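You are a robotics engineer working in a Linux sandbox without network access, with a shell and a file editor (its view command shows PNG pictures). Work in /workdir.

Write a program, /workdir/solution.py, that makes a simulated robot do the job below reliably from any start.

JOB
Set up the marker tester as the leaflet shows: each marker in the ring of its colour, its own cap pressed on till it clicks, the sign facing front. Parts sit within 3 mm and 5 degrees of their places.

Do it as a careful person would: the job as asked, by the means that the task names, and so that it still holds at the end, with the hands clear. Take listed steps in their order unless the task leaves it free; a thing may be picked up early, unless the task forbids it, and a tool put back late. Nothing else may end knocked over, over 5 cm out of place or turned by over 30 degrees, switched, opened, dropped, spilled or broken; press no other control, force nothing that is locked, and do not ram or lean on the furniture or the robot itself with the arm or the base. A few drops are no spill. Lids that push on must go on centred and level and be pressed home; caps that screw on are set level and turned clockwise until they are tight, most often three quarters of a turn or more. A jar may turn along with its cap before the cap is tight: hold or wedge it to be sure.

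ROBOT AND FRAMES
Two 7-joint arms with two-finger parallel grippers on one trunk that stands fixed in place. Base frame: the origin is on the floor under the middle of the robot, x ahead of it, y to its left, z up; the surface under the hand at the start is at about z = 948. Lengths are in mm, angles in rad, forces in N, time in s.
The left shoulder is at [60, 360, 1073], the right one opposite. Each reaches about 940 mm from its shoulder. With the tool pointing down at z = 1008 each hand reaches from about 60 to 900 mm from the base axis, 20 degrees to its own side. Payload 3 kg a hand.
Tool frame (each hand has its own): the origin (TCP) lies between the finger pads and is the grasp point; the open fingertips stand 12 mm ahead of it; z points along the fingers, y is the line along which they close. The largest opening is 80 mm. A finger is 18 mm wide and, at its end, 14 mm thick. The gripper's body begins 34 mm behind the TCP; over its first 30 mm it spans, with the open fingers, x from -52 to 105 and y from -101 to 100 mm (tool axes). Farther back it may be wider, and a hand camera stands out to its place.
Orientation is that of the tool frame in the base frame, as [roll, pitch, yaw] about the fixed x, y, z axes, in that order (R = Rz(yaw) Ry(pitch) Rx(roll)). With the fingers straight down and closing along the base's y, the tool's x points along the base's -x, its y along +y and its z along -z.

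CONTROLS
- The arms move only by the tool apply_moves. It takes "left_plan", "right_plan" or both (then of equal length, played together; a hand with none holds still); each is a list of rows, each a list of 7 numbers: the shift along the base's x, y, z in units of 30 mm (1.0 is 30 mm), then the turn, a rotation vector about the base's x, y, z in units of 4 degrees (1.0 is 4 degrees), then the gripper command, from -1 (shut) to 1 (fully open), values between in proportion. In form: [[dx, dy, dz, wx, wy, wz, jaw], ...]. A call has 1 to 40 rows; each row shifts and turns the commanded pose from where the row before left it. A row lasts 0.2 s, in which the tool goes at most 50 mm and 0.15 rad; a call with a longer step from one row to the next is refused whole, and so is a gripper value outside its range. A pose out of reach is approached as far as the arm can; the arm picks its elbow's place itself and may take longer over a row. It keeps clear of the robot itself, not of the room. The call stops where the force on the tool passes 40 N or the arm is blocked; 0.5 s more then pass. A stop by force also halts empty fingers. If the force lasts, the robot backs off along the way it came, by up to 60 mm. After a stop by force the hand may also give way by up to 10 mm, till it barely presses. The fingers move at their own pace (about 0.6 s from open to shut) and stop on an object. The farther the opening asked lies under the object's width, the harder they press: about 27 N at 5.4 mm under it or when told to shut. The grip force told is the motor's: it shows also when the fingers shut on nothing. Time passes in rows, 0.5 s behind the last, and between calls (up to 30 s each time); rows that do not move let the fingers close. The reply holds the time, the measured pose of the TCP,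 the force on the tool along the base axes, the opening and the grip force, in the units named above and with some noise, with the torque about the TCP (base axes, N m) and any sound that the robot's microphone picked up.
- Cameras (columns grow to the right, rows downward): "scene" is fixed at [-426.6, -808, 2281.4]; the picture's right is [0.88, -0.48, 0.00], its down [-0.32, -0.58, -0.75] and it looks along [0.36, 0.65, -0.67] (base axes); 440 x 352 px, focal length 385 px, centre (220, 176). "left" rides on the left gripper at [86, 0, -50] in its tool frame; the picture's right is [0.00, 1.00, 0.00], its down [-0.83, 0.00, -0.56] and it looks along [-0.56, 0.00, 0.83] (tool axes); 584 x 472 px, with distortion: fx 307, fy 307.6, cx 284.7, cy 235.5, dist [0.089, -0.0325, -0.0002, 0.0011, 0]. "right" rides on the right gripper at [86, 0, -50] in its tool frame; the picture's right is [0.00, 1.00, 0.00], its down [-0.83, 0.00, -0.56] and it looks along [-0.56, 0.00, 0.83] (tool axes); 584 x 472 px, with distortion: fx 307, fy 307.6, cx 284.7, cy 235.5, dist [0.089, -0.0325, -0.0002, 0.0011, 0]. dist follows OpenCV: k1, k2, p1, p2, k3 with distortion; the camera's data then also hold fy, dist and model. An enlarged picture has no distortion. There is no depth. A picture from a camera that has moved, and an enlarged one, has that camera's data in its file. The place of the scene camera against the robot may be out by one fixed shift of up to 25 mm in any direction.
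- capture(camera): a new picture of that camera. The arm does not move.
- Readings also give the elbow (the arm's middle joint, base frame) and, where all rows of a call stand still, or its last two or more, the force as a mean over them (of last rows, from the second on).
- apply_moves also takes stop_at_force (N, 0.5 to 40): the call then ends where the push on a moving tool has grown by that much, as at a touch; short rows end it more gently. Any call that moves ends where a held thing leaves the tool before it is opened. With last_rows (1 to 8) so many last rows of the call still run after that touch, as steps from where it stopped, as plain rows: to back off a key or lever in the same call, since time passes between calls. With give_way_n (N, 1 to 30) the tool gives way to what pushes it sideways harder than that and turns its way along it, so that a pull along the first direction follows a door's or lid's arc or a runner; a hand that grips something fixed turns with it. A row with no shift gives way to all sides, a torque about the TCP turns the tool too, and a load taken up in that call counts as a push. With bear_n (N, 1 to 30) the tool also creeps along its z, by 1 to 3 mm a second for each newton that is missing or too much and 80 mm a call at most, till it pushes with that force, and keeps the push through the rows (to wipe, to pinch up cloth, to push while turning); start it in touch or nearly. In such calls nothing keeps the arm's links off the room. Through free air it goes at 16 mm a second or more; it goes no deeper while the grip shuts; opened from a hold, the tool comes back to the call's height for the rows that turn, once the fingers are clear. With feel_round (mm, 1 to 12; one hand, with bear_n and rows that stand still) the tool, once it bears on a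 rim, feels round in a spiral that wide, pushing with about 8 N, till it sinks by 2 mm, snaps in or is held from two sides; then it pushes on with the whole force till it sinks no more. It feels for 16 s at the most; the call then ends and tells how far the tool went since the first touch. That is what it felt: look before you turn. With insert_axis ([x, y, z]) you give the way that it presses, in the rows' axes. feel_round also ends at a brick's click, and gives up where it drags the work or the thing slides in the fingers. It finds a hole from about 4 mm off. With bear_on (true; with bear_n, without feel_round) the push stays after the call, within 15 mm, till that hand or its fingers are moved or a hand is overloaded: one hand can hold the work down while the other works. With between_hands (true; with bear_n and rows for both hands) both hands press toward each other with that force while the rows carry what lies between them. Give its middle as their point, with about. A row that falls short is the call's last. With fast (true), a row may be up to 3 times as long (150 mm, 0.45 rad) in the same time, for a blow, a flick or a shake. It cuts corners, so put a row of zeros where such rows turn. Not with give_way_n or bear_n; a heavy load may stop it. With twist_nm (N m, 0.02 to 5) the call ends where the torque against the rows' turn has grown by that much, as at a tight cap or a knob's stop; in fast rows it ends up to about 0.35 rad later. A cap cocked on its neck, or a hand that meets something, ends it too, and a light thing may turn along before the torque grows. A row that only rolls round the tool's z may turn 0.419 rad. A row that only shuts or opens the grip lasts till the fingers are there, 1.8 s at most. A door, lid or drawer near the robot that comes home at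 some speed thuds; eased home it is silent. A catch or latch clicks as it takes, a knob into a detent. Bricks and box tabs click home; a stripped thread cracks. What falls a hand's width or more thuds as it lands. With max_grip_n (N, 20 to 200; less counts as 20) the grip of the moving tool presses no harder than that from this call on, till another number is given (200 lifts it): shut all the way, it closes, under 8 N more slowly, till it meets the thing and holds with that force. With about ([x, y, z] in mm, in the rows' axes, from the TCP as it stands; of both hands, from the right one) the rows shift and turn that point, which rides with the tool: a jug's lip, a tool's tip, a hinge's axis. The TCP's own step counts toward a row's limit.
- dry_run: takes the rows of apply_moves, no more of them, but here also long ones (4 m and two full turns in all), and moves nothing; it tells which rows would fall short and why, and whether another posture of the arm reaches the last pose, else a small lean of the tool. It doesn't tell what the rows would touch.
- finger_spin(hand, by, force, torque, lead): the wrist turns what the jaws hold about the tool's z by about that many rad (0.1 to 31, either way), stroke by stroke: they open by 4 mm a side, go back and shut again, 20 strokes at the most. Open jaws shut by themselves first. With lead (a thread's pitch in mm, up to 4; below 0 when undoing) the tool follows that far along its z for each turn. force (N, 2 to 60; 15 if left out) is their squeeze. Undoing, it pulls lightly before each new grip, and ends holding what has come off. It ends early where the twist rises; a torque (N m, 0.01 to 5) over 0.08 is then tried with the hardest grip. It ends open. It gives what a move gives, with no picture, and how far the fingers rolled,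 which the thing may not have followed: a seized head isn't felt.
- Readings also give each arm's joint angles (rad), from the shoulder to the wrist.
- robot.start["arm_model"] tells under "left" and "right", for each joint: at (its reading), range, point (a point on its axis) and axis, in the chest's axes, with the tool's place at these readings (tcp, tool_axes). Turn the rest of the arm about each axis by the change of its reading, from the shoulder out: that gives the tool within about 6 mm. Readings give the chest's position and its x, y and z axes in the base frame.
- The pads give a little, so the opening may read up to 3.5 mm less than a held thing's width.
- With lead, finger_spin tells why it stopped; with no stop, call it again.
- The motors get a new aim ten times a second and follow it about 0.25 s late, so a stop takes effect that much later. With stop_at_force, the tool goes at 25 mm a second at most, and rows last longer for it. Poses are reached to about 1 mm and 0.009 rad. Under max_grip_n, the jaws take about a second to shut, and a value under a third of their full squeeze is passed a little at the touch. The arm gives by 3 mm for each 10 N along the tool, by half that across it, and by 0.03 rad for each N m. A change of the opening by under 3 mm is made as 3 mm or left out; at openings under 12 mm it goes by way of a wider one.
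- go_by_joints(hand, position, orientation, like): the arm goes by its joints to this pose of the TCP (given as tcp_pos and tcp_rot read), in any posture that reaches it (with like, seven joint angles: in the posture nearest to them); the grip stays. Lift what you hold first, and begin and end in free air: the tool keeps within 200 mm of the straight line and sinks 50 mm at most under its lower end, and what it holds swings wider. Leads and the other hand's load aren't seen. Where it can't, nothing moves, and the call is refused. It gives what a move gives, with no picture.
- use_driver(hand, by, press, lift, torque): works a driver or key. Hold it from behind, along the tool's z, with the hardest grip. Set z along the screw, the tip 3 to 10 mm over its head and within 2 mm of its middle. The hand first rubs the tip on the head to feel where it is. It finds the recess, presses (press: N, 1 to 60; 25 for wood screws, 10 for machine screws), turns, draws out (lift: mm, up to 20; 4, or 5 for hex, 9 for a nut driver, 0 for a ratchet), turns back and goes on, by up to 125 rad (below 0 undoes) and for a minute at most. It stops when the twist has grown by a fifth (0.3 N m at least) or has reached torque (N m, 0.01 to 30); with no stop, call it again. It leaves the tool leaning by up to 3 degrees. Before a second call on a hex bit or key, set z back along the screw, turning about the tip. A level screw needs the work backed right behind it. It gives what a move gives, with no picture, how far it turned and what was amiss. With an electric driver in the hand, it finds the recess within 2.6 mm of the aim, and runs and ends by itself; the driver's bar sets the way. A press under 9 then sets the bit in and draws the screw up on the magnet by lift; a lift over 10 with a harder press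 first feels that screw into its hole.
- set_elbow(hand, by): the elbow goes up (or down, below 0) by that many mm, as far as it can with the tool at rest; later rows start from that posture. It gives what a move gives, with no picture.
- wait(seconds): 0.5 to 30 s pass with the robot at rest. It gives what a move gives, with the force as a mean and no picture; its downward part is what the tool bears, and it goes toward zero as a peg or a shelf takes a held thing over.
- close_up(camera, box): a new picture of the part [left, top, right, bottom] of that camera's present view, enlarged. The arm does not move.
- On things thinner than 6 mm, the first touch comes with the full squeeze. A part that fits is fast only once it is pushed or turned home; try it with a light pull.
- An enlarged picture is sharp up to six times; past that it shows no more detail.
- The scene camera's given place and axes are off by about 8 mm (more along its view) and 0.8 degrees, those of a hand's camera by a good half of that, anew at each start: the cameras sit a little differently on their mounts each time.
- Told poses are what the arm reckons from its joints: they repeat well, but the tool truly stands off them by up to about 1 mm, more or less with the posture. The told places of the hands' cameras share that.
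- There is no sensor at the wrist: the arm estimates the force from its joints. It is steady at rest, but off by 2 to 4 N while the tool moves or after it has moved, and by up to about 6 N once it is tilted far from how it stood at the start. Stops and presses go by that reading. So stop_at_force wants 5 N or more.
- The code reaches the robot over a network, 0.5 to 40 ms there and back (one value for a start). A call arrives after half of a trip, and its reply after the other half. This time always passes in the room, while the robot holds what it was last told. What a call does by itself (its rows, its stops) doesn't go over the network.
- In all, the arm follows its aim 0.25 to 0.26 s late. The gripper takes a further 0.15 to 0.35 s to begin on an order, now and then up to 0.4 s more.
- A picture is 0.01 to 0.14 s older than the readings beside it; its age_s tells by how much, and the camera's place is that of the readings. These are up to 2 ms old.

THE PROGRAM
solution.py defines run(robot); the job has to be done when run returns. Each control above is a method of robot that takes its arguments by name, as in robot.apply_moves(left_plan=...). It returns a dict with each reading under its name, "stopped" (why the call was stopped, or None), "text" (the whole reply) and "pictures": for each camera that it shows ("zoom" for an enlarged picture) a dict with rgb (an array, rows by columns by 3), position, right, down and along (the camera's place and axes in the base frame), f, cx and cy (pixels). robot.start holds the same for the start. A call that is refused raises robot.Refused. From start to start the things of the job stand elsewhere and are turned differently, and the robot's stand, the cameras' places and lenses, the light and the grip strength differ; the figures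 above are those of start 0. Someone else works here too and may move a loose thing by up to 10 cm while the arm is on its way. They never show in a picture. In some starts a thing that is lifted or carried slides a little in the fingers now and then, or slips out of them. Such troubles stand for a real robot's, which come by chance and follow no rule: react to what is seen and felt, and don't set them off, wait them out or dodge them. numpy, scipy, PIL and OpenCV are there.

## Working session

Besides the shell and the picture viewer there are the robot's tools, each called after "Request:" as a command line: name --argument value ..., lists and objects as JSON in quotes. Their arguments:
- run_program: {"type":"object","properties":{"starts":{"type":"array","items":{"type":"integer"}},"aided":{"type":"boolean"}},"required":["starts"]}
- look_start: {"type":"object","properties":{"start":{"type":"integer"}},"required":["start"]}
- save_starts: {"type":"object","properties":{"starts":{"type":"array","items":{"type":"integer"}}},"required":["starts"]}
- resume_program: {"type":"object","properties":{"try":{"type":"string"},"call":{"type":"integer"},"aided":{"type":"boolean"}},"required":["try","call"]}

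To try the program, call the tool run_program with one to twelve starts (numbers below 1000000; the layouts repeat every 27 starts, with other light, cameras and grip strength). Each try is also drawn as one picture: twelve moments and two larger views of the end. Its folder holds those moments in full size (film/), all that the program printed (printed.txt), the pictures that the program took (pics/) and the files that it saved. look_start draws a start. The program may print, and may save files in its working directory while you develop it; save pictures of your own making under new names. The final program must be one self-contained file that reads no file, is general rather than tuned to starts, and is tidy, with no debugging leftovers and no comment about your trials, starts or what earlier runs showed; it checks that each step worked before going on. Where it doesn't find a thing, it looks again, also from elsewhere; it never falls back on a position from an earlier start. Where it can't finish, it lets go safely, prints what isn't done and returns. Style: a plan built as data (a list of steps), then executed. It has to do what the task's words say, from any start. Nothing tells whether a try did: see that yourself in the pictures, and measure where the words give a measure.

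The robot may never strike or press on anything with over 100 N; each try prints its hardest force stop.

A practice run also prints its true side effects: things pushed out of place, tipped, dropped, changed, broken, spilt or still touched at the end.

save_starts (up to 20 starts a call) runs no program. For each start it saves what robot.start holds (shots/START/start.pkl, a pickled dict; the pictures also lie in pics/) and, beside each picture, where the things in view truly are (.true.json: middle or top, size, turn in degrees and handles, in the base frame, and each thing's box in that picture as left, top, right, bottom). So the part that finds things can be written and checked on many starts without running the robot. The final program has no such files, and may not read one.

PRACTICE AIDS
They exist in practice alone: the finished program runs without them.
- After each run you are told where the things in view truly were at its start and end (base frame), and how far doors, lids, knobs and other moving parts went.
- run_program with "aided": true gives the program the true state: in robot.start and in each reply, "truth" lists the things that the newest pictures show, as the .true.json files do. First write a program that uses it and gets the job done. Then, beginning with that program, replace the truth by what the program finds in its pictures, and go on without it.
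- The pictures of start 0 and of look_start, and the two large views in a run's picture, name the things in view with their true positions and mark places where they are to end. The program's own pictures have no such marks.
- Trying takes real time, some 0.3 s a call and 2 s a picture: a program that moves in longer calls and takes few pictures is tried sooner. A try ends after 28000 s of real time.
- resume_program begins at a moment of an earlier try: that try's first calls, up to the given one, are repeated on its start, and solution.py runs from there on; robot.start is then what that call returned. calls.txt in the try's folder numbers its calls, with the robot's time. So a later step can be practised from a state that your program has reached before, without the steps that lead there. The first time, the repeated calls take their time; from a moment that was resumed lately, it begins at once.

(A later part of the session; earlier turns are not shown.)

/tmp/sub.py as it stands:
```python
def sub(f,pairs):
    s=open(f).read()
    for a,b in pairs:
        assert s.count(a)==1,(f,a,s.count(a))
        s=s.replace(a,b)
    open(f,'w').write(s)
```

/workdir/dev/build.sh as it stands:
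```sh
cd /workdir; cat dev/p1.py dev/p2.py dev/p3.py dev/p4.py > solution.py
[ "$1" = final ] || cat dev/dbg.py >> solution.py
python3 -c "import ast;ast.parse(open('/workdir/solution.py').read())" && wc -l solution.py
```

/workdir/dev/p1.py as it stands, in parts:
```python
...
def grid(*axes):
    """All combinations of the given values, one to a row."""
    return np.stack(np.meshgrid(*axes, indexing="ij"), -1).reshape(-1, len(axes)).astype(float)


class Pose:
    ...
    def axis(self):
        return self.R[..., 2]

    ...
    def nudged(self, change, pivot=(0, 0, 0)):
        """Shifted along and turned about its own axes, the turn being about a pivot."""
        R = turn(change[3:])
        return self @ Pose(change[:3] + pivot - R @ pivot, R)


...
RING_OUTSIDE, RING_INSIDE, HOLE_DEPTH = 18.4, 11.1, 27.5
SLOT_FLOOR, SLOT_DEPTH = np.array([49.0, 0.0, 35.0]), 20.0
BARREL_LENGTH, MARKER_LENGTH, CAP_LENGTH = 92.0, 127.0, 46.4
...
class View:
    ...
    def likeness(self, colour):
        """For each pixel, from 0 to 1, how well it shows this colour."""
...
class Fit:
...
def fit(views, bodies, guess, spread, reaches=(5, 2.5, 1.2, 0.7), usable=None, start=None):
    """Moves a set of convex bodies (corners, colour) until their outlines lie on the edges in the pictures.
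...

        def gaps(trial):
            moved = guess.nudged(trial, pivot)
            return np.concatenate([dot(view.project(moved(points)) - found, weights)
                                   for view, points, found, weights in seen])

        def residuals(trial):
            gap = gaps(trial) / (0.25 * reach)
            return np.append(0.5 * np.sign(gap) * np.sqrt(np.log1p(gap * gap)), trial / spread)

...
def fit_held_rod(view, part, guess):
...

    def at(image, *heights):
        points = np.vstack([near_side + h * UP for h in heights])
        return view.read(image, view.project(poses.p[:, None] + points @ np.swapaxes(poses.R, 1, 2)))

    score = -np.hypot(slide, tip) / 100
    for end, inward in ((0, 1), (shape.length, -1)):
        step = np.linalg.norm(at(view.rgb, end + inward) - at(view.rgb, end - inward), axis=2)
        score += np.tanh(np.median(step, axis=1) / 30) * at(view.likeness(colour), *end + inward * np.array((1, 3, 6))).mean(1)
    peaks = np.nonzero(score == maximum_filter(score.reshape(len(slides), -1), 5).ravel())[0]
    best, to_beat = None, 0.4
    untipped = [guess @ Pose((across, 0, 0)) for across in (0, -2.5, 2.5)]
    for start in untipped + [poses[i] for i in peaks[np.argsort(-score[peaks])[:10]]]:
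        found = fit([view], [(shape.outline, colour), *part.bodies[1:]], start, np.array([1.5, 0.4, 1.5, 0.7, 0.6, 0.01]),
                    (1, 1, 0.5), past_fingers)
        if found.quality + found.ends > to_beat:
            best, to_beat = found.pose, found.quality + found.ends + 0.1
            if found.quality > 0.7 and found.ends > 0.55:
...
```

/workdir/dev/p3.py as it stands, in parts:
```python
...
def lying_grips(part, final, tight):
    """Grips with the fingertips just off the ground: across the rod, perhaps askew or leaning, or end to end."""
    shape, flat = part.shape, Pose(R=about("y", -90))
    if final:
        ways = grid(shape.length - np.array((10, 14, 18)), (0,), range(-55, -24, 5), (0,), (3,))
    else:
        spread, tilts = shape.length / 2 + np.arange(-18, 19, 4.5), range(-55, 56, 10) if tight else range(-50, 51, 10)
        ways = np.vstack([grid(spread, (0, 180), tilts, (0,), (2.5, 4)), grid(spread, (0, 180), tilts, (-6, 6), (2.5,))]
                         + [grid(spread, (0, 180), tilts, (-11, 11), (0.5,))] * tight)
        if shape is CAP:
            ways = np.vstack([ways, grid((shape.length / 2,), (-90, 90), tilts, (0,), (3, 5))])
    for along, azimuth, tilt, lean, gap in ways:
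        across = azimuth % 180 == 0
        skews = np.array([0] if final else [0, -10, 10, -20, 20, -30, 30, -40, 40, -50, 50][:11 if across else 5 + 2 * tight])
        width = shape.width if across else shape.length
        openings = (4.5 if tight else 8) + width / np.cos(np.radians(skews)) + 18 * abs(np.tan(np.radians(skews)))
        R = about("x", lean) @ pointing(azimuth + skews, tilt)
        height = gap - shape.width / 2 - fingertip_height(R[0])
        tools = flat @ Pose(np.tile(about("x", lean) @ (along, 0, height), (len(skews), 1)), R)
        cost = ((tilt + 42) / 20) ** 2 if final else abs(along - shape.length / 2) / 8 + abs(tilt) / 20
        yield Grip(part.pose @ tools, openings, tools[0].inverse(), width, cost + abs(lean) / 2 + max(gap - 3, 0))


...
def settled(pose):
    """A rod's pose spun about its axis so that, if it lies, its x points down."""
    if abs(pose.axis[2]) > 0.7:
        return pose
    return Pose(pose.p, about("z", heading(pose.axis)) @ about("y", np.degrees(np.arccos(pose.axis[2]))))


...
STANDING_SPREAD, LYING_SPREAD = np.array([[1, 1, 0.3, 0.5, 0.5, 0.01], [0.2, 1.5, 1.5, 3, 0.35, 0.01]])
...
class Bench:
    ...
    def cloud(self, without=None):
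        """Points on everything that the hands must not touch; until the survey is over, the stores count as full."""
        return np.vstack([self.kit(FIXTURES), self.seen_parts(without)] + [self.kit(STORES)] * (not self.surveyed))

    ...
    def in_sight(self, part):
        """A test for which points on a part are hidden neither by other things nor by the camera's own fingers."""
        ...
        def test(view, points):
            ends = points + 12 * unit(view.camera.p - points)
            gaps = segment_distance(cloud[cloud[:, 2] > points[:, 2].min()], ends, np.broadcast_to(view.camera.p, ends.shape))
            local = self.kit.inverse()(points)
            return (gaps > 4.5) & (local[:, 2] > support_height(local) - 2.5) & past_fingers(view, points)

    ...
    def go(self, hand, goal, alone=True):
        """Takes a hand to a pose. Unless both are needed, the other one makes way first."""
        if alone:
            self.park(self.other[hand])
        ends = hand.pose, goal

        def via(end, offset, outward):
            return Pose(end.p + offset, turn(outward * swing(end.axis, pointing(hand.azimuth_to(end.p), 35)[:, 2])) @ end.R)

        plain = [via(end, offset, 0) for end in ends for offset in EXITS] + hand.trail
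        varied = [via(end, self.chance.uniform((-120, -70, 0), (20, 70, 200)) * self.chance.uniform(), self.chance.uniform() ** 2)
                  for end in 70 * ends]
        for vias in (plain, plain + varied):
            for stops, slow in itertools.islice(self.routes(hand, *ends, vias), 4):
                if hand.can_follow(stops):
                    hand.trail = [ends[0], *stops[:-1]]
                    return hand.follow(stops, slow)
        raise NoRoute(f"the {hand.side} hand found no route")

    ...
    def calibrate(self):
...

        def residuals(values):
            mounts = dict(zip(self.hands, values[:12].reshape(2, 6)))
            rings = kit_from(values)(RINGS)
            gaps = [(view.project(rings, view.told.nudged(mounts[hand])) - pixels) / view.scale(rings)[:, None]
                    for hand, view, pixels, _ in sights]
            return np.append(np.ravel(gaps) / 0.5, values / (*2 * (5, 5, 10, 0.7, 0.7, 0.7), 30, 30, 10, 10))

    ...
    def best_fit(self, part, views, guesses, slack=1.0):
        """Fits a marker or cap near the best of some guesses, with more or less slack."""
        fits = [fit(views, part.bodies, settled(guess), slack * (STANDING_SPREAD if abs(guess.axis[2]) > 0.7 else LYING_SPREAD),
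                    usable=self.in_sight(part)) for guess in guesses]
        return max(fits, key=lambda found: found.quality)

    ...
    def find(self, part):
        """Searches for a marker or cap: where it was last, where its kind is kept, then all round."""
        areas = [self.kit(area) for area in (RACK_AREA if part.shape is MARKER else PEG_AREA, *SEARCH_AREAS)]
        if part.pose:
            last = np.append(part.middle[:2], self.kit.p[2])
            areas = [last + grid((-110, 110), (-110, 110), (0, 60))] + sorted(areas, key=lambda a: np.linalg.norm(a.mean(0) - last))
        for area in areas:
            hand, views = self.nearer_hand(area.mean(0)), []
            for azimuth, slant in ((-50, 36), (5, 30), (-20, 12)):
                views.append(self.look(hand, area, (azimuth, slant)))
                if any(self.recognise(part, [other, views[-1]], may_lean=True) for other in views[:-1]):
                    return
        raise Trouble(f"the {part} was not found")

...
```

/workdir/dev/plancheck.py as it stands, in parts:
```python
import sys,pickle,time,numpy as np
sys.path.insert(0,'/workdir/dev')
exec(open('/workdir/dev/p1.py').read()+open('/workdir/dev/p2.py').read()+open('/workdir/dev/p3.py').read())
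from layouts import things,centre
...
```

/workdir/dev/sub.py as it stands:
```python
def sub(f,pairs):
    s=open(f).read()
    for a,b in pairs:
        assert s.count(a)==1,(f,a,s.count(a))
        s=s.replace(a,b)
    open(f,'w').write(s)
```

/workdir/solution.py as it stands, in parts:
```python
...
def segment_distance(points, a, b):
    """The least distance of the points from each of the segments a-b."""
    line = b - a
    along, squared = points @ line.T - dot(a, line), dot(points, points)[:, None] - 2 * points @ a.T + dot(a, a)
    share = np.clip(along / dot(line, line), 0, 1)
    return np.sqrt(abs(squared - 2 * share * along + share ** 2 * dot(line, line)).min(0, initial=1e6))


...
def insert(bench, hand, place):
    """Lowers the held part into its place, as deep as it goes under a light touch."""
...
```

```bash
cd /workdir; for n in 493 847 954 1010 1137 1179; do sed -n "${n}p" solution.py; done; cat > /tmp/e.py <<'E'
import sys; sys.path.insert(0,'/workdir/dev')
from sub import sub
sub('dev/p1.py',[
("SLOT_FLOOR, SLOT_DEPTH = np.array([49.0, 0.0, 35.0]), 20.0","SLOT_FLOOR = np.array([49.0, 0.0, 35.0])"),
("def gaps(trial):","def gaps(values):"),("guess.nudged(trial, pivot)","guess.nudged(values, pivot)"),
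("def residuals(trial):","def residuals(values):"),("gaps(trial) / (0.25","gaps(values) / (0.25"),("trial / spread","values / spread"),
("""        score += np.tanh(np.median(step, axis=1) / 30) * at(view.likeness(colour), *end + inward * np.array((1, 3, 6))).mean(1)
""","""        within = at(view.likeness(colour), *end + inward * np.array((1, 3, 6)))
        score += np.tanh(np.median(step, axis=1) / 30) * within.mean(1)
"""),
])
sub('dev/p3.py',[
("""        skews = np.array([0] if final else [0, -10, 10, -20, 20, -30, 30, -40, 40, -50, 50][:11 if across else 5 + 2 * tight])
""","""        most = 0 if final else 50 if across else 30 if tight else 20
        skews = np.array(sorted(range(-most, most + 1, 10), key=abs))
"""),
("""            gaps = segment_distance(cloud[cloud[:, 2] > points[:, 2].min()], ends, np.broadcast_to(view.camera.p, ends.shape))
""","""            above = cloud[cloud[:, 2] > points[:, 2].min()]
            gaps = segment_distance(above, ends, np.broadcast_to(view.camera.p, ends.shape))
"""),
("""        varied = [via(end, self.chance.uniform((-120, -70, 0), (20, 70, 200)) * self.chance.uniform(), self.chance.uniform() ** 2)
                  for end in 70 * ends]
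""","""        draw = self.chance.uniform
        varied = [via(end, draw((-120, -70, 0), (20, 70, 200)) * draw(), draw() ** 2) for end in 70 * ends]
"""),
("""        fits = [fit(views, part.bodies, settled(guess), slack * (STANDING_SPREAD if abs(guess.axis[2]) > 0.7 else LYING_SPREAD),
                    usable=self.in_sight(part)) for guess in guesses]
""","""        spreads = [STANDING_SPREAD if abs(guess.axis[2]) > 0.7 else LYING_SPREAD for guess in guesses]
        fits = [fit(views, part.bodies, settled(guess), slack * spread, usable=self.in_sight(part))
                for guess, spread in zip(guesses, spreads)]
"""),
("""            areas = [last + grid((-110, 110), (-110, 110), (0, 60))] + sorted(areas, key=lambda a: np.linalg.norm(a.mean(0) - last))
""","""            areas.sort(key=lambda area: np.linalg.norm(area.mean(0) - last))
            areas.insert(0, last + grid((-110, 110), (-110, 110), (0, 60)))
"""),
])
E
python3 /tmp/e.py && sh dev/build.sh final && awk 'length>125{print FILENAME": "FNR}' solution.py; timeout 400 python3 dev/plancheck.py 2 2>&1 | tail -12
```

```text
        score += np.tanh(np.median(step, axis=1) / 30) * at(view.likeness(colour), *end + inward * np.array((1, 3, 6))).mean(1)
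        skews = np.array([0] if final else [0, -10, 10, -20, 20, -30, 30, -40, 40, -50, 50][:11 if across else 5 + 2 * tight])
            gaps = segment_distance(cloud[cloud[:, 2] > points[:, 2].min()], ends, np.broadcast_to(view.camera.p, ends.shape))
        varied = [via(end, self.chance.uniform((-120, -70, 0), (20, 70, 200)) * self.chance.uniform(), self.chance.uniform() ** 2)
        fits = [fit(views, part.bodies, settled(guess), slack * (STANDING_SPREAD if abs(guess.axis[2]) > 0.7 else LYING_SPREAD),
            areas = [last + grid((-110, 110), (-110, 110), (0, 60))] + sorted(areas, key=lambda a: np.linalg.norm(a.mean(0) - last))
1640 solution.py
purple marker  up  final left  cost  8.6 o30 h 84 | az -19 tilt 45 ease125 room19.5 | az   0 tilt 44 ease 88 room 7.8 0.2s
purple cap     up  final right cost  7.1 o31 h 38 | az   9 tilt 35 ease110 room14.6 | az  29 tilt 34 ease 93 room11.7 0.3s
black cap      up  final right cost  9.3 o31 h 39 | az -59 tilt 25 ease 41 room14.8 | az  40 tilt 24 ease 78 room12.4 0.2s
blue cap       lie relay right cost 17.3 o58 h 23 | az  61 tilt 19 ease 75 room 4.7 | az  70 tilt 19 ease127 room 9.5 1.6s
blue cap       lie final left  cost  8.9 o27 h 36 | az 160 tilt-39 ease 41 room 8.0 | az -19 tilt 50 ease110 room 9.7 0.4s
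orange marker  up  final left  cost  4.5 o30 h 80 | az -10 tilt 40 ease110 room29.6 | az -19 tilt 39 ease106 room22.0 0.2s
red marker     up  final left  cost  7.8 o30 h 83 | az   0 tilt 50 ease101 room12.4 | az -40 tilt 49 ease130 room14.1 0.1s
green marker   up  final left  cost  7.7 o30 h 80 | az -10 tilt 40 ease116 room28.1 | az  20 tilt 39 ease 63 room11.2 0.3s
orange cap     up  final right cost  7.1 o31 h 38 | az  19 tilt 34 ease114 room14.6 | az  29 tilt 34 ease115 room11.7 0.4s
green cap      up  final right cost  9.9 o31 h 38 | az   9 tilt 40 ease106 room 7.2 | az  39 tilt 39 ease128 room11.6 0.1s
red cap        up  final right cost 13.9 o31 h 38 | az -50 tilt 40 ease 52 room 7.5 | az -19 tilt 39 ease 61 room 9.6 0.8s
sign           up  final right cost  9.1 o24 h163 | az   0 tilt 55 ease106 room30.0 | az  89 tilt 55 ease 24 room18.2 0.1s
```

Request:
run_program --starts '[121,110,113,116,109,111,115,118,124,127,130,133]' --aided false

```text
start 121: the program ran to its end; ended at 938 s after 655 calls; force stops 0; side effects: none; picture: runs/027_start121/film.png
truly, at the start (base frame, mm): tester marker middle [790.0, 335.0, 1022.0], turned -90.0 degrees; tester marker middle [720.0, 335.0, 1022.0], turned -90.0 degrees; tester marker middle [790.0, 395.0, 1022.0], turned -90.0 degrees; tester marker middle [650.0, 335.0, 1022.0], turned -90.0 degrees; tester marker middle [720.0, 395.0, 1022.0], turned -90.0 degrees; tester marker middle [650.0, 395.0, 1022.0], turned -90.0 degrees; marker sign middle [755.0, -122.0, 1046.0], turned 180.0 degrees; marker cap middle [790.0, -55.0, 982.0], turned -90.0 degrees; marker cap middle [650.0, 5.0, 982.0], turned -90.0 degrees; marker cap middle [720.0, 5.0, 982.0], turned -90.0 degrees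; marker cap middle [798.0, -10.0, 969.0], turned -60.0 degrees; marker cap middle [636.0, -39.0, 969.0], turned -72.0 degrees; marker cap middle [720.0, -55.0, 982.0], turned -90.0 degrees; kitchen scale tare button middle [619.0, 630.0, 967.0], slid to -0.0 (shut 0.0, open 2.0); marker kit board middle [725.0, 160.0, 965.0], turned -90.0 degrees; wooden marker stand middle [741.0, 160.0, 986.0], turned -90.0 degrees
truly, at the end (base frame, mm): tester marker middle [708.0, 212.0, 1030.0], turned -100.0 degrees; tester marker middle [708.0, 160.0, 1030.0], turned -80.0 degrees; tester marker middle [708.0, 108.0, 1030.0], turned -51.0 degrees; tester marker middle [754.0, 212.0, 1050.0], turned -110.0 degrees; tester marker middle [755.0, 160.0, 1050.0], turned -79.0 degrees; tester marker middle [754.0, 108.0, 1050.0], turned -90.0 degrees; marker sign middle [789.0, 160.0, 1081.0], turned -90.0 degrees; marker cap middle [708.0, 212.0, 1082.0], turned -25.0 degrees; marker cap middle [708.0, 160.0, 1082.0], turned -71.0 degrees; marker cap middle [708.0, 108.0, 1082.0], turned -121.0 degrees; marker cap middle [754.0, 212.0, 1102.0], turned 145.0 degrees; marker cap middle [755.0, 160.0, 1102.0], turned -178.0 degrees; marker cap middle [754.0, 108.0, 1102.0], turned -80.0 degrees
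truly, parts that move: kitchen scale tare button slides from 0 (shut) to 2 (open) mm: -0 at the start, -0 to -0 on the way, -0 at the end
Trouble: the blue cap is no longer where it was
Trouble: the right hand did not get where it was sent
Trouble: the right hand did not get where it was sent
The marker tester is set up.

start 110: the program ran to its end; ended at 650 s after 478 calls; force stops 0; side effects: none; picture: runs/027_start110/film.png
truly, at the start (base frame, mm): tester marker middle [790.0, 185.0, 1022.0], turned -90.0 degrees; tester marker middle [720.0, 185.0, 1022.0], turned -90.0 degrees; tester marker middle [790.0, 245.0, 1022.0], turned -90.0 degrees; tester marker middle [650.0, 185.0, 1022.0], turned -90.0 degrees; tester marker middle [720.0, 245.0, 1022.0], turned -90.0 degrees; tester marker middle [650.0, 245.0, 1022.0], turned -90.0 degrees; marker sign middle [755.0, -272.0, 1046.0], turned 180.0 degrees; marker cap middle [790.0, -205.0, 982.0], turned -90.0 degrees; marker cap middle [650.0, -145.0, 982.0], turned -90.0 degrees; marker cap middle [720.0, -145.0, 982.0], turned -90.0 degrees; marker cap middle [793.0, -125.0, 969.0], turned 51.0 degrees; marker cap middle [650.0, -205.0, 982.0], turned -90.0 degrees; marker cap middle [720.0, -205.0, 982.0], turned -90.0 degrees; kitchen scale tare button middle [619.0, 480.0, 967.0], slid to -0.0 (shut 0.0, open 2.0); marker kit board middle [725.0, 10.0, 965.0], turned -90.0 degrees; wooden marker stand middle [741.0, 10.0, 986.0], turned -90.0 degrees
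truly, at the end (base frame, mm): tester marker middle [708.0, 62.0, 1030.0], turned -130.0 degrees; tester marker middle [708.0, 10.0, 1030.0], turned -99.0 degrees; tester marker middle [708.0, -42.0, 1030.0], turned -59.0 degrees; tester marker middle [754.0, 62.0, 1050.0], turned -129.0 degrees; tester marker middle [754.0, 10.0, 1050.0], turned -70.0 degrees; tester marker middle [754.0, -42.0, 1050.0], turned -69.0 degrees; marker sign middle [789.0, 10.0, 1081.0], turned -90.0 degrees; marker cap middle [708.0, 62.0, 1082.0], turned -60.0 degrees; marker cap middle [708.0, 10.0, 1082.0], turned -100.0 degrees; marker cap middle [708.0, -42.0, 1082.0], turned -60.0 degrees; marker cap middle [754.0, 62.0, 1102.0], turned 142.0 degrees; marker cap middle [754.0, 10.0, 1102.0], turned -70.0 degrees; marker cap middle [754.0, -42.0, 1102.0], turned 10.0 degrees; kitchen scale middle [705.0, 535.0, 957.0], turned -90.0 degrees
truly, parts that move: kitchen scale tare button slides from 0 (shut) to 2 (open) mm: -0 at the start, -0 to -0 on the way, -0 at the end
The marker tester is set up.

start 113: the program ran to its end; ended at 781 s after 528 calls; force stops 0; side effects: none; picture: runs/027_start113/film.png
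truly, at the start (base frame, mm): tester marker middle [790.0, 285.0, 1022.0], turned -90.0 degrees; tester marker middle [720.0, 285.0, 1022.0], turned -90.0 degrees; tester marker middle [790.0, 345.0, 1022.0], turned -90.0 degrees; tester marker middle [650.0, 285.0, 1022.0], turned -90.0 degrees; tester marker middle [720.0, 345.0, 1022.0], turned -90.0 degrees; tester marker middle [650.0, 345.0, 1022.0], turned -90.0 degrees; marker sign middle [755.0, -172.0, 1046.0], turned 180.0 degrees; marker cap middle [800.0, -120.0, 969.0], turned -39.0 degrees; marker cap middle [650.0, -45.0, 982.0], turned -90.0 degrees; marker cap middle [720.0, -45.0, 982.0], turned -90.0 degrees; marker cap middle [807.0, -35.0, 969.0], turned -6.0 degrees; marker cap middle [650.0, -105.0, 982.0], turned -90.0 degrees; marker cap middle [720.0, -105.0, 982.0], turned -90.0 degrees; kitchen scale tare button middle [619.0, 580.0, 967.0], slid to -0.0 (shut 0.0, open 2.0); marker kit board middle [725.0, 110.0, 965.0], turned -90.0 degrees; wooden marker stand middle [741.0, 110.0, 986.0], turned -90.0 degrees
truly, at the end (base frame, mm): tester marker middle [708.0, 162.0, 1030.0], turned -110.0 degrees; tester marker middle [707.0, 110.0, 1030.0], turned -89.0 degrees; tester marker middle [707.0, 58.0, 1030.0], turned -70.0 degrees; tester marker middle [754.0, 161.0, 1050.0], turned -130.0 degrees; tester marker middle [753.0, 110.0, 1050.0], turned -79.0 degrees; tester marker middle [753.0, 57.0, 1050.0], turned -80.0 degrees; marker sign middle [788.0, 110.0, 1081.0], turned -90.0 degrees; marker cap middle [708.0, 162.0, 1082.0], turned 115.0 degrees; marker cap middle [707.0, 110.0, 1082.0], turned -119.0 degrees; marker cap middle [707.0, 58.0, 1082.0], turned -30.0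 degrees; marker cap middle [754.0, 161.0, 1102.0], turned 126.0 degrees; marker cap middle [753.0, 110.0, 1102.0], turned -50.0 degrees; marker cap middle [753.0, 57.0, 1102.0], turned -80.0 degrees
truly, parts that move: kitchen scale tare button slides from 0 (shut) to 2 (open) mm: -0 at the start, -0 to -0 on the way, -0 at the end
Trouble: the red cap is no longer where it was
The marker tester is set up.

start 116: the program ran to its end; ended at 702 s after 492 calls; force stops 0; side effects: none; picture: runs/027_start116/film.png
truly, at the start (base frame, mm): tester marker middle [790.0, 235.0, 1022.0], turned -90.0 degrees; tester marker middle [720.0, 235.0, 1022.0], turned -90.0 degrees; tester marker middle [790.0, 295.0, 1022.0], turned -90.0 degrees; tester marker middle [650.0, 235.0, 1022.0], turned -90.0 degrees; tester marker middle [720.0, 295.0, 1022.0], turned -90.0 degrees; tester marker middle [650.0, 295.0, 1022.0], turned -90.0 degrees; marker sign middle [755.0, -222.0, 1046.0], turned 180.0 degrees; marker cap middle [807.0, -151.0, 969.0], turned 0.0 degrees; marker cap middle [650.0, -95.0, 982.0], turned -90.0 degrees; marker cap middle [720.0, -95.0, 982.0], turned -90.0 degrees; marker cap middle [790.0, -95.0, 982.0], turned -90.0 degrees; marker cap middle [633.0, -137.0, 969.0], turned -65.0 degrees; marker cap middle [720.0, -155.0, 982.0], turned -90.0 degrees; marker kit board middle [725.0, 60.0, 965.0], turned -90.0 degrees; kitchen scale tare button middle [619.0, 530.0, 967.0], slid to -0.0 (shut 0.0, open 2.0); wooden marker stand middle [741.0, 60.0, 986.0], turned -90.0 degrees
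truly, at the end (base frame, mm): tester marker middle [709.0, 112.0, 1030.0], turned -131.0 degrees; tester marker middle [709.0, 60.0, 1030.0], turned -101.0 degrees; tester marker middle [708.0, 8.0, 1030.0], turned -60.0 degrees; tester marker middle [755.0, 112.0, 1050.0], turned -131.0 degrees; tester marker middle [754.0, 60.0, 1050.0], turned -80.0 degrees; tester marker middle [754.0, 8.0, 1050.0], turned -70.0 degrees; marker sign middle [789.0, 59.0, 1081.0], turned -90.0 degrees; marker cap middle [709.0, 112.0, 1082.0], turned 175.0 degrees; marker cap middle [709.0, 60.0, 1082.0], turned -101.0 degrees; marker cap middle [708.0, 8.0, 1082.0], turned -61.0 degrees; marker cap middle [755.0, 112.0, 1102.0], turned -21.0 degrees; marker cap middle [754.0, 60.0, 1102.0], turned 179.0 degrees; marker cap middle [754.0, 8.0, 1102.0], turned 10.0 degrees
truly, parts that move: kitchen scale tare button slides from 0 (shut) to 2 (open) mm: -0 at the start, -0 to -0 on the way, -0 at the end
The marker tester is set up.

start 109: the program ran to its end; ended at 1162 s after 774 calls; force stops 0; side effects: none; picture: runs/027_start109/film.png
truly, at the start (base frame, mm): tester marker middle [790.0, 335.0, 1022.0], turned -90.0 degrees; tester marker middle [720.0, 335.0, 1022.0], turned -90.0 degrees; tester marker middle [790.0, 395.0, 1022.0], turned -90.0 degrees; tester marker middle [650.0, 335.0, 1022.0], turned -90.0 degrees; tester marker middle [720.0, 395.0, 1022.0], turned -90.0 degrees; tester marker middle [650.0, 395.0, 1022.0], turned -90.0 degrees; marker sign middle [755.0, -121.0, 1046.0], turned -180.0 degrees; marker cap middle [779.0, -70.0, 968.0], turned 28.0 degrees; marker cap middle [634.0, 13.0, 968.0], turned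 -37.0 degrees; marker cap middle [720.0, 5.0, 982.0], turned -90.0 degrees; marker cap middle [777.0, -12.0, 969.0], turned -114.0 degrees; marker cap middle [650.0, -55.0, 982.0], turned -90.0 degrees; marker cap middle [701.0, -44.0, 969.0], turned 131.0 degrees
truly, at the end (base frame, mm): tester marker middle [709.0, 212.0, 1030.0], turned -110.0 degrees; tester marker middle [709.0, 160.0, 1030.0], turned -100.0 degrees; tester marker middle [708.0, 108.0, 1030.0], turned -70.0 degrees; tester marker middle [755.0, 212.0, 1050.0], turned -100.0 degrees; tester marker middle [755.0, 160.0, 1050.0], turned -79.0 degrees; tester marker middle [755.0, 108.0, 1050.0], turned -80.0 degrees; marker sign middle [788.0, 160.0, 1081.0], turned -90.0 degrees; marker cap middle [709.0, 212.0, 1082.0], turned -177.0 degrees; marker cap middle [709.0, 160.0, 1082.0], turned 178.0 degrees; marker cap middle [708.0, 108.0, 1082.0], turned -162.0 degrees; marker cap middle [755.0, 212.0, 1102.0], turned -179.0 degrees; marker cap middle [755.0, 160.0, 1102.0], turned -70.0 degrees; marker cap middle [755.0, 108.0, 1102.0], turned 158.0 degrees
truly, parts that move: kitchen scale tare button slides from 0 (shut) to 2 (open) mm: -0 at the start, -0 to -0 on the way, -0 at the end
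Trouble: the black cap is no longer where it was
Trouble: the green cap slipped out of the fingers
Trouble: the green cap is no longer where it was
Trouble: the right hand did not get where it was sent
Trouble: the right hand did not get where it was sent
The marker tester is set up.

start 111: the program ran to its end; ended at 605 s after 452 calls; force stops 1, the hardest at 40 N; side effects: none; picture: runs/027_start111/film.png
truly, at the start (base frame, mm): tester marker middle [790.0, 285.0, 1022.0], turned -90.0 degrees; tester marker middle [720.0, 285.0, 1022.0], turned -90.0 degrees; tester marker middle [790.0, 345.0, 1022.0], turned -90.0 degrees; tester marker middle [650.0, 285.0, 1022.0], turned -90.0 degrees; tester marker middle [720.0, 345.0, 1022.0], turned -90.0 degrees; tester marker middle [650.0, 345.0, 1022.0], turned -90.0 degrees; marker sign middle [755.0, -172.0, 1046.0], turned 180.0 degrees; marker cap middle [790.0, -105.0, 982.0], turned -90.0 degrees; marker cap middle [650.0, -45.0, 982.0], turned -90.0 degrees; marker cap middle [720.0, -45.0, 982.0], turned -90.0 degrees; marker cap middle [790.0, -45.0, 982.0], turned -90.0 degrees; marker cap middle [650.0, -105.0, 982.0], turned -90.0 degrees; marker cap middle [720.0, -105.0, 982.0], turned -90.0 degrees; marker kit board middle [725.0, 110.0, 965.0], turned -90.0 degrees; wooden marker stand middle [741.0, 110.0, 986.0], turned -90.0 degrees
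truly, at the end (base frame, mm): tester marker middle [708.0, 162.0, 1030.0], turned -110.0 degrees; tester marker middle [708.0, 110.0, 1030.0], turned -90.0 degrees; tester marker middle [708.0, 58.0, 1030.0], turned -70.0 degrees; tester marker middle [754.0, 162.0, 1050.0], turned -141.0 degrees; tester marker middle [754.0, 110.0, 1050.0], turned -80.0 degrees; tester marker middle [754.0, 58.0, 1050.0], turned -79.0 degrees; marker sign middle [789.0, 110.0, 1081.0], turned -90.0 degrees; marker cap middle [708.0, 162.0, 1082.0], turned -81.0 degrees; marker cap middle [708.0, 110.0, 1082.0], turned -91.0 degrees; marker cap middle [708.0, 58.0, 1082.0], turned -61.0 degrees; marker cap middle [754.0, 162.0, 1102.0], turned -106.0 degrees; marker cap middle [754.0, 110.0, 1102.0], turned -50.0 degrees; marker cap middle [754.0, 58.0, 1102.0], turned -80.0 degrees
truly, parts that move: kitchen scale tare button slides from 0 (shut) to 2 (open) mm: -0 at the start, -0 to -0 on the way, -0 at the end
The marker tester is set up.

start 115: the program ran to its end; ended at 782 s after 548 calls; force stops 0; side effects: none; picture: runs/027_start115/film.png
truly, at the start (base frame, mm): tester marker middle [790.0, 185.0, 1022.0], turned -90.0 degrees; tester marker middle [720.0, 185.0, 1022.0], turned -90.0 degrees; tester marker middle [790.0, 245.0, 1022.0], turned -90.0 degrees; tester marker middle [650.0, 185.0, 1022.0], turned -90.0 degrees; tester marker middle [720.0, 245.0, 1022.0], turned -90.0 degrees; tester marker middle [650.0, 245.0, 1022.0], turned -90.0 degrees; marker sign middle [755.0, -272.0, 1046.0], turned 180.0 degrees; marker cap middle [790.0, -205.0, 982.0], turned -90.0 degrees; marker cap middle [650.0, -145.0, 982.0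], turned -90.0 degrees; marker cap middle [702.0, -143.0, 969.0], turned 19.0 degrees; marker cap middle [793.0, -168.0, 968.0], turned 49.0 degrees; marker cap middle [642.0, -185.0, 969.0], turned 125.0 degrees; marker cap middle [720.0, -205.0, 982.0], turned -90.0 degrees; wooden marker stand middle [741.0, 10.0, 986.0], turned -90.0 degrees; marker kit board middle [725.0, 10.0, 965.0], turned -90.0 degrees; marker tester leaflet middle [988.0, 70.0, 1171.0], turned -90.0 degrees
truly, at the end (base frame, mm): tester marker middle [708.0, 62.0, 1030.0], turned -126.0 degrees; tester marker middle [708.0, 10.0, 1030.0], turned -100.0 degrees; tester marker middle [708.0, -42.0, 1030.0], turned -60.0 degrees; tester marker middle [754.0, 62.0, 1050.0], turned -110.0 degrees; tester marker middle [754.0, 10.0, 1050.0], turned -72.0 degrees; tester marker middle [754.0, -42.0, 1050.0], turned -100.0 degrees; marker sign middle [789.0, 11.0, 1081.0], turned -90.0 degrees; marker cap middle [708.0, 62.0, 1082.0], turned -61.0 degrees; marker cap middle [708.0, 10.0, 1082.0], turned -101.0 degrees; marker cap middle [708.0, -42.0, 1082.0], turned -136.0 degrees; marker cap middle [754.0, 62.0, 1102.0], turned 164.0 degrees; marker cap middle [754.0, 10.0, 1102.0], turned 158.0 degrees; marker cap middle [754.0, -42.0, 1102.0], turned 10.0 degrees; kitchen scale middle [705.0, 535.0, 957.0], turned -90.0 degrees
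truly, parts that move: kitchen scale tare button slides from 0 (shut) to 2 (open) mm: -0 at the start, -0 to -0 on the way, -0 at the end
Trouble: the blue marker slipped out of the fingers
Trouble: the green cap slipped out of the fingers
The marker tester is set up.

start 118: the program ran to its end; ended at 793 s after 568 calls; force stops 0; side effects: none; picture: runs/027_start118/film.png
truly, at the start (base frame, mm): tester marker middle [790.0, 235.0, 1022.0], turned -90.0 degrees; tester marker middle [720.0, 235.0, 1022.0], turned -90.0 degrees; tester marker middle [790.0, 295.0, 1022.0], turned -90.0 degrees; tester marker middle [650.0, 235.0, 1022.0], turned -90.0 degrees; tester marker middle [720.0, 295.0, 1022.0], turned -90.0 degrees; tester marker middle [650.0, 295.0, 1022.0], turned -90.0 degrees; marker sign middle [755.0, -221.0, 1046.0], turned 180.0 degrees; marker cap middle [790.0, -155.0, 982.0], turned -90.0 degrees; marker cap middle [642.0, -112.0, 969.0], turned 38.0 degrees; marker cap middle [720.0, -95.0, 982.0], turned -90.0 degrees; marker cap middle [787.0, -115.0, 969.0], turned -64.0 degrees; marker cap middle [650.0, -155.0, 982.0], turned -90.0 degrees; marker cap middle [720.0, -155.0, 982.0], turned -90.0 degrees; marker kit board middle [725.0, 60.0, 965.0], turned -90.0 degrees; wooden marker stand middle [741.0, 60.0, 986.0], turned -90.0 degrees; marker tester leaflet middle [988.0, 120.0, 1171.0], turned -90.0 degrees
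truly, at the end (base frame, mm): tester marker middle [708.0, 112.0, 1030.0], turned -130.0 degrees; tester marker middle [708.0, 60.0, 1030.0], turned -100.0 degrees; tester marker middle [708.0, 8.0, 1030.0], turned -60.0 degrees; tester marker middle [754.0, 112.0, 1050.0], turned -131.0 degrees; tester marker middle [755.0, 60.0, 1050.0], turned -80.0 degrees; tester marker middle [754.0, 8.0, 1050.0], turned -69.0 degrees; marker sign middle [789.0, 61.0, 1081.0], turned -90.0 degrees; marker cap middle [708.0, 112.0, 1082.0], turned -60.0 degrees; marker cap middle [708.0, 60.0, 1082.0], turned 85.0 degrees; marker cap middle [708.0, 8.0, 1082.0], turned -61.0 degrees; marker cap middle [754.0, 112.0, 1102.0], turned 174.0 degrees; marker cap middle [755.0, 60.0, 1102.0], turned -60.0 degrees; marker cap middle [754.0, 8.0, 1102.0], turned -91.0 degrees
Trouble: the blue cap is no longer where it was
Trouble: the orange cap is no longer where it was
The marker tester is set up.

start 124: the program ran to its end; ended at 704 s after 524 calls; force stops 0; side effects: none; picture: runs/027_start124/film.png
truly, at the start (base frame, mm): tester marker middle [790.0, 235.0, 1022.0], turned -90.0 degrees; tester marker middle [720.0, 235.0, 1022.0], turned -90.0 degrees; tester marker middle [790.0, 295.0, 1022.0], turned -90.0 degrees; tester marker middle [650.0, 235.0, 1022.0], turned -90.0 degrees; tester marker middle [720.0, 295.0, 1022.0], turned -90.0 degrees; tester marker middle [650.0, 295.0, 1022.0], turned -90.0 degrees; marker sign middle [755.0, -221.0, 1046.0], turned 180.0 degrees; marker cap middle [790.0, -155.0, 982.0], turned -90.0 degrees; marker cap middle [665.0, -111.0, 969.0], turned -67.0 degrees; marker cap middle [720.0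, -95.0, 982.0], turned -90.0 degrees; marker cap middle [790.0, -95.0, 982.0], turned -90.0 degrees; marker cap middle [650.0, -155.0, 982.0], turned -90.0 degrees; marker cap middle [720.0, -155.0, 982.0], turned -90.0 degrees; marker kit board middle [725.0, 60.0, 965.0], turned -90.0 degrees; wooden marker stand middle [741.0, 60.0, 986.0], turned -90.0 degrees
truly, at the end (base frame, mm): tester marker middle [708.0, 112.0, 1030.0], turned -131.0 degrees; tester marker middle [708.0, 61.0, 1030.0], turned -100.0 degrees; tester marker middle [707.0, 9.0, 1030.0], turned -59.0 degrees; tester marker middle [755.0, 112.0, 1050.0], turned -130.0 degrees; tester marker middle [754.0, 60.0, 1050.0], turned -80.0 degrees; tester marker middle [754.0, 8.0, 1050.0], turned -70.0 degrees; marker sign middle [789.0, 60.0, 1081.0], turned -91.0 degrees; marker cap middle [708.0, 112.0, 1082.0], turned 19.0 degrees; marker cap middle [708.0, 61.0, 1082.0], turned 178.0 degrees; marker cap middle [707.0, 9.0, 1082.0], turned -59.0 degrees; marker cap middle [755.0, 112.0, 1102.0], turned -101.0 degrees; marker cap middle [754.0, 60.0, 1102.0], turned -70.0 degrees; marker cap middle [754.0, 8.0, 1102.0], turned -91.0 degrees
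truly, parts that move: kitchen scale tare button slides from 0 (shut) to 2 (open) mm: -0 at the start, -0 to -0 on the way, -0 at the end
Trouble: the red cap slipped out of the fingers
The marker tester is set up.

start 127: the program ran to its end; ended at 739 s after 530 calls; force stops 0; side effects: none; picture: runs/027_start127/film.png
truly, at the start (base frame, mm): tester marker middle [790.0, 335.0, 1022.0], turned -90.0 degrees; tester marker middle [720.0, 335.0, 1022.0], turned -90.0 degrees; tester marker middle [790.0, 395.0, 1022.0], turned -90.0 degrees; tester marker middle [650.0, 335.0, 1022.0], turned -90.0 degrees; tester marker middle [720.0, 395.0, 1022.0], turned -90.0 degrees; tester marker middle [650.0, 395.0, 1022.0], turned -90.0 degrees; marker sign middle [755.0, -122.0, 1046.0], turned 180.0 degrees; marker cap middle [790.0, -55.0, 982.0], turned -90.0 degrees; marker cap middle [650.0, 5.0, 982.0], turned -90.0 degrees; marker cap middle [705.0, -6.0, 969.0], turned 58.0 degrees; marker cap middle [790.0, 5.0, 982.0], turned -90.0 degrees; marker cap middle [641.0, -72.0, 969.0], turned 46.0 degrees; marker cap middle [720.0, -55.0, 982.0], turned -90.0 degrees; marker kit board middle [725.0, 160.0, 965.0], turned -90.0 degrees; wooden marker stand middle [741.0, 160.0, 986.0], turned -90.0 degrees; kitchen scale tare button middle [619.0, 630.0, 967.0], slid to -0.0 (shut 0.0, open 2.0)
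truly, at the end (base frame, mm): tester marker middle [708.0, 212.0, 1030.0], turned -110.0 degrees; tester marker middle [708.0, 160.0, 1030.0], turned -100.0 degrees; tester marker middle [708.0, 108.0, 1030.0], turned -69.0 degrees; tester marker middle [755.0, 212.0, 1050.0], turned -101.0 degrees; tester marker middle [755.0, 160.0, 1050.0], turned -79.0 degrees; tester marker middle [754.0, 108.0, 1050.0], turned -80.0 degrees; marker sign middle [789.0, 160.0, 1081.0], turned -90.0 degrees; marker cap middle [708.0, 212.0, 1082.0], turned -80.0 degrees; marker cap middle [708.0, 160.0, 1082.0], turned -90.0 degrees; marker cap middle [708.0, 108.0, 1082.0], turned -127.0 degrees; marker cap middle [755.0, 212.0, 1102.0], turned -83.0 degrees; marker cap middle [755.0, 160.0, 1102.0], turned 177.0 degrees; marker cap middle [754.0, 108.0, 1102.0], turned -80.0 degrees
truly, parts that move: kitchen scale tare button slides from 0 (shut) to 2 (open) mm: -0 at the start, -0 to -0 on the way, -0 at the end
Trouble: the blue cap slipped out of the fingers
Trouble: the green cap is no longer where it was
The marker tester is set up.

start 130: the program ran to its end; ended at 629 s after 464 calls; force stops 0; side effects: none; picture: runs/027_start130/film.png
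truly, at the start (base frame, mm): tester marker middle [790.0, 285.0, 1022.0], turned -90.0 degrees; tester marker middle [720.0, 285.0, 1022.0], turned -90.0 degrees; tester marker middle [790.0, 345.0, 1022.0], turned -90.0 degrees; tester marker middle [650.0, 285.0, 1022.0], turned -90.0 degrees; tester marker middle [720.0, 345.0, 1022.0], turned -90.0 degrees; tester marker middle [650.0, 345.0, 1022.0], turned -90.0 degrees; marker sign middle [755.0, -171.0, 1046.0], turned -180.0 degrees; marker cap middle [790.0, -105.0, 982.0], turned -90.0 degrees; marker cap middle [650.0, -45.0, 982.0], turned -90.0 degrees; marker cap middle [720.0, -45.0, 982.0], turned -90.0 degrees; marker cap middle [790.0, -45.0, 982.0], turned -90.0 degrees; marker cap middle [650.0, -105.0, 982.0], turned -90.0 degrees; marker cap middle [707.0, -91.0, 968.0], turned 121.0 degrees
truly, at the end (base frame, mm): tester marker middle [708.0, 163.0, 1030.0], turned -110.0 degrees; tester marker middle [708.0, 110.0, 1030.0], turned -89.0 degrees; tester marker middle [708.0, 58.0, 1030.0], turned -70.0 degrees; tester marker middle [754.0, 162.0, 1050.0], turned -141.0 degrees; tester marker middle [754.0, 110.0, 1050.0], turned -80.0 degrees; tester marker middle [754.0, 59.0, 1050.0], turned -80.0 degrees; marker sign middle [788.0, 110.0, 1081.0], turned -90.0 degrees; marker cap middle [708.0, 163.0, 1082.0], turned -81.0 degrees; marker cap middle [708.0, 110.0, 1082.0], turned -91.0 degrees; marker cap middle [708.0, 58.0, 1082.0], turned -60.0 degrees; marker cap middle [754.0, 162.0, 1102.0], turned -100.0 degrees; marker cap middle [754.0, 110.0, 1102.0], turned -60.0 degrees; marker cap middle [754.0, 59.0, 1102.0], turned -161.0 degrees
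truly, parts that move: kitchen scale tare button slides from 0 (shut) to 2 (open) mm: -0 at the start, -0 to -0 on the way, -0 at the end
The marker tester is set up.

start 133: the program ran to its end; ended at 604 s after 458 calls; force stops 0; side effects: none; picture: runs/027_start133/film.png
truly, at the start (base frame, mm): tester marker middle [790.0, 235.0, 1022.0], turned -90.0 degrees; tester marker middle [720.0, 235.0, 1022.0], turned -90.0 degrees; tester marker middle [790.0, 295.0, 1022.0], turned -90.0 degrees; tester marker middle [650.0, 235.0, 1022.0], turned -90.0 degrees; tester marker middle [720.0, 295.0, 1022.0], turned -90.0 degrees; tester marker middle [650.0, 295.0, 1022.0], turned -90.0 degrees; marker sign middle [755.0, -222.0, 1046.0], turned 180.0 degrees; marker cap middle [790.0, -155.0, 982.0], turned -90.0 degrees; marker cap middle [650.0, -95.0, 982.0], turned -90.0 degrees; marker cap middle [720.0, -95.0, 982.0], turned -90.0 degrees; marker cap middle [790.0, -95.0, 982.0], turned -90.0 degrees; marker cap middle [650.0, -155.0, 982.0], turned -90.0 degrees; marker cap middle [720.0, -155.0, 982.0], turned -90.0 degrees; marker kit board middle [725.0, 60.0, 965.0], turned -90.0 degrees; wooden marker stand middle [741.0, 60.0, 986.0], turned -90.0 degrees; kitchen scale tare button middle [619.0, 530.0, 967.0], slid to -0.0 (shut 0.0, open 2.0)
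truly, at the end (base frame, mm): tester marker middle [708.0, 112.0, 1030.0], turned -131.0 degrees; tester marker middle [708.0, 60.0, 1030.0], turned -101.0 degrees; tester marker middle [708.0, 8.0, 1030.0], turned -59.0 degrees; tester marker middle [754.0, 112.0, 1050.0], turned -130.0 degrees; tester marker middle [754.0, 60.0, 1050.0], turned -80.0 degrees; tester marker middle [754.0, 8.0, 1050.0], turned -70.0 degrees; marker sign middle [789.0, 60.0, 1081.0], turned -90.0 degrees; marker cap middle [708.0, 112.0, 1082.0], turned -60.0 degrees; marker cap middle [708.0, 60.0, 1082.0], turned -101.0 degrees; marker cap middle [708.0, 8.0, 1082.0], turned -60.0 degrees; marker cap middle [754.0, 112.0, 1102.0], turned -100.0 degrees; marker cap middle [754.0, 60.0, 1102.0], turned -50.0 degrees; marker cap middle [754.0, 8.0, 1102.0], turned -80.0 degrees
truly, parts that move: kitchen scale tare button slides from 0 (shut) to 2 (open) mm: -0 at the start, -0 to -0 on the way, -0 at the end
The marker tester is set up.
```

```bash
cd /workdir; cp solution.py dev/final027.py; ls runs/027_start121 runs/027_start121/film; grep -n -i "force\|stopp" runs/027_start111/calls.txt | grep -v "stop_at_force" | head; tail -130 runs/027_start121/calls.txt | cut -c1-170 | head -100
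```

```text
runs/027_start121:
calls.txt
film
film.png
pics
printed.txt
solution.py

runs/027_start121/film:
00_0s.png
01_38s.png
02_77s.png
03_113s.png
04_160s.png
05_227s.png
06_313s.png
07_433s.png
08_595s.png
09_696s.png
10_814s.png
11_938s.png
526 744.0 s set_elbow
527 744.7 s apply_moves
528 745.5 s set_elbow
529 745.5 s dry_run
530 748.0 s apply_moves
531 749.4 s set_elbow
532 752.1 s apply_moves
533 753.2 s apply_moves
534 754.8 s apply_moves
535 755.9 s set_elbow
536 755.9 s dry_run
537 761.0 s apply_moves
538 762.5 s set_elbow
539 764.2 s apply_moves
540 765.0 s set_elbow
541 770.3 s go_by_joints
542 770.4 s dry_run
543 773.3 s apply_moves
544 774.2 s apply_moves
545 775.7 s apply_moves
546 775.7 s close_up
547 775.8 s dry_run
548 778.3 s apply_moves
549 778.3 s close_up
550 780.3 s apply_moves
551 780.3 s dry_run
552 783.2 s apply_moves
553 786.1 s apply_moves
554 791.6 s apply_moves
555 794.1 s set_elbow
556 795.0 s apply_moves
557 796.0 s set_elbow
558 797.0 s apply_moves
559 797.8 s set_elbow
560 800.3 s apply_moves
561 801.2 s apply_moves
562 802.7 s apply_moves
563 803.7 s set_elbow
564 803.9 s dry_run
565 806.8 s apply_moves
566 807.6 s set_elbow
567 809.1 s apply_moves
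568 810.0 s set_elbow
569 810.9 s apply_moves
570 811.7 s set_elbow
571 812.6 s apply_moves
572 813.4 s set_elbow
573 814.4 s apply_moves
574 815.2 s set_elbow
575 815.9 s apply_moves
576 816.7 s set_elbow
577 817.4 s apply_moves
578 818.2 s set_elbow
579 818.9 s apply_moves
580 819.7 s set_elbow
581 819.8 s dry_run
582 822.3 s apply_moves
583 823.5 s set_elbow
584 826.2 s apply_moves
585 827.3 s apply_moves
586 828.8 s apply_moves
587 830.2 s set_elbow
588 830.2 s dry_run
589 835.5 s apply_moves
590 837.0 s set_elbow
591 838.7 s apply_moves
592 839.5 s set_elbow
593 844.7 s go_by_joints
594 844.8 s dry_run
595 848.5 s apply_moves
596 850.2 s apply_moves
597 851.7 s apply_moves
598 851.7 s close_up
599 851.8 s dry_run
600 854.3 s apply_moves
601 854.3 s close_up
602 855.7 s apply_moves
603 855.8 s dry_run
604 858.7 s apply_moves
605 861.6 s apply_moves
606 867.0 s apply_moves
607 868.3 s set_elbow
608 869.2 s apply_moves
609 870.1 s set_elbow
610 871.0 s apply_moves
611 871.8 s set_elbow
612 872.7 s apply_moves
613 873.6 s set_elbow
614 876.3 s apply_moves
615 877.5 s apply_moves
616 879.0 s apply_moves
617 880.1 s set_elbow
618 880.4 s dry_run
619 883.3 s apply_moves
620 884.7 s set_elbow
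621 887.8 s apply_moves
622 889.6 s set_elbow
623 892.7 s apply_moves
624 893.9 s set_elbow
625 896.8 s apply_moves
```

View /workdir/runs/027_start121/film.png

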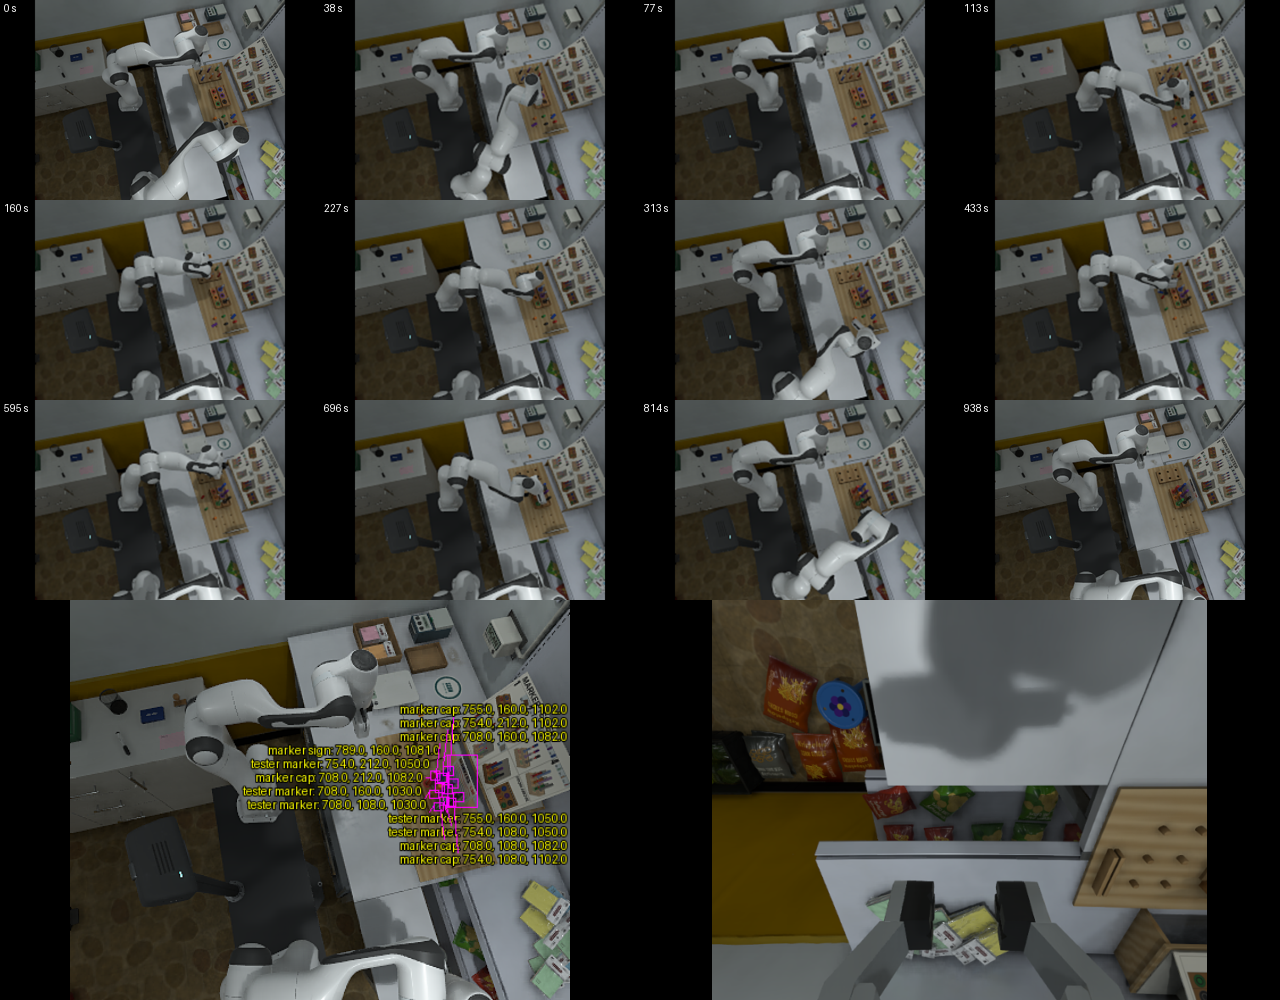

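```bash
cd /workdir; python3 - <<'E'
import glob,cv2,numpy as np
ims=[]
for n in [121,110,113,116,109,111,115,118,124,127,130,133]:
    f=sorted(glob.glob(f'runs/027_start{n}/pics/*.png'))[-1]
    im=cv2.resize(cv2.imread(f),(440,356)); im=np.clip(im*1.35,0,255).astype(np.uint8)
    cv2.putText(im,f'{n} '+f.split('/')[-1],(4,16),0,.55,(0,255,255),1); ims.append(im)
cv2.imwrite('/tmp/ends027.png',np.vstack([np.hstack(ims[i:i+4]) for i in (0,4,8)]))
E
cut -d' ' -f4- runs/027_start111/calls.txt | sort | uniq -c | sort -rn | head
```

```text
    303 apply_moves
     66 dry_run
     36 close_up
     25 capture
     22 set_elbow
```

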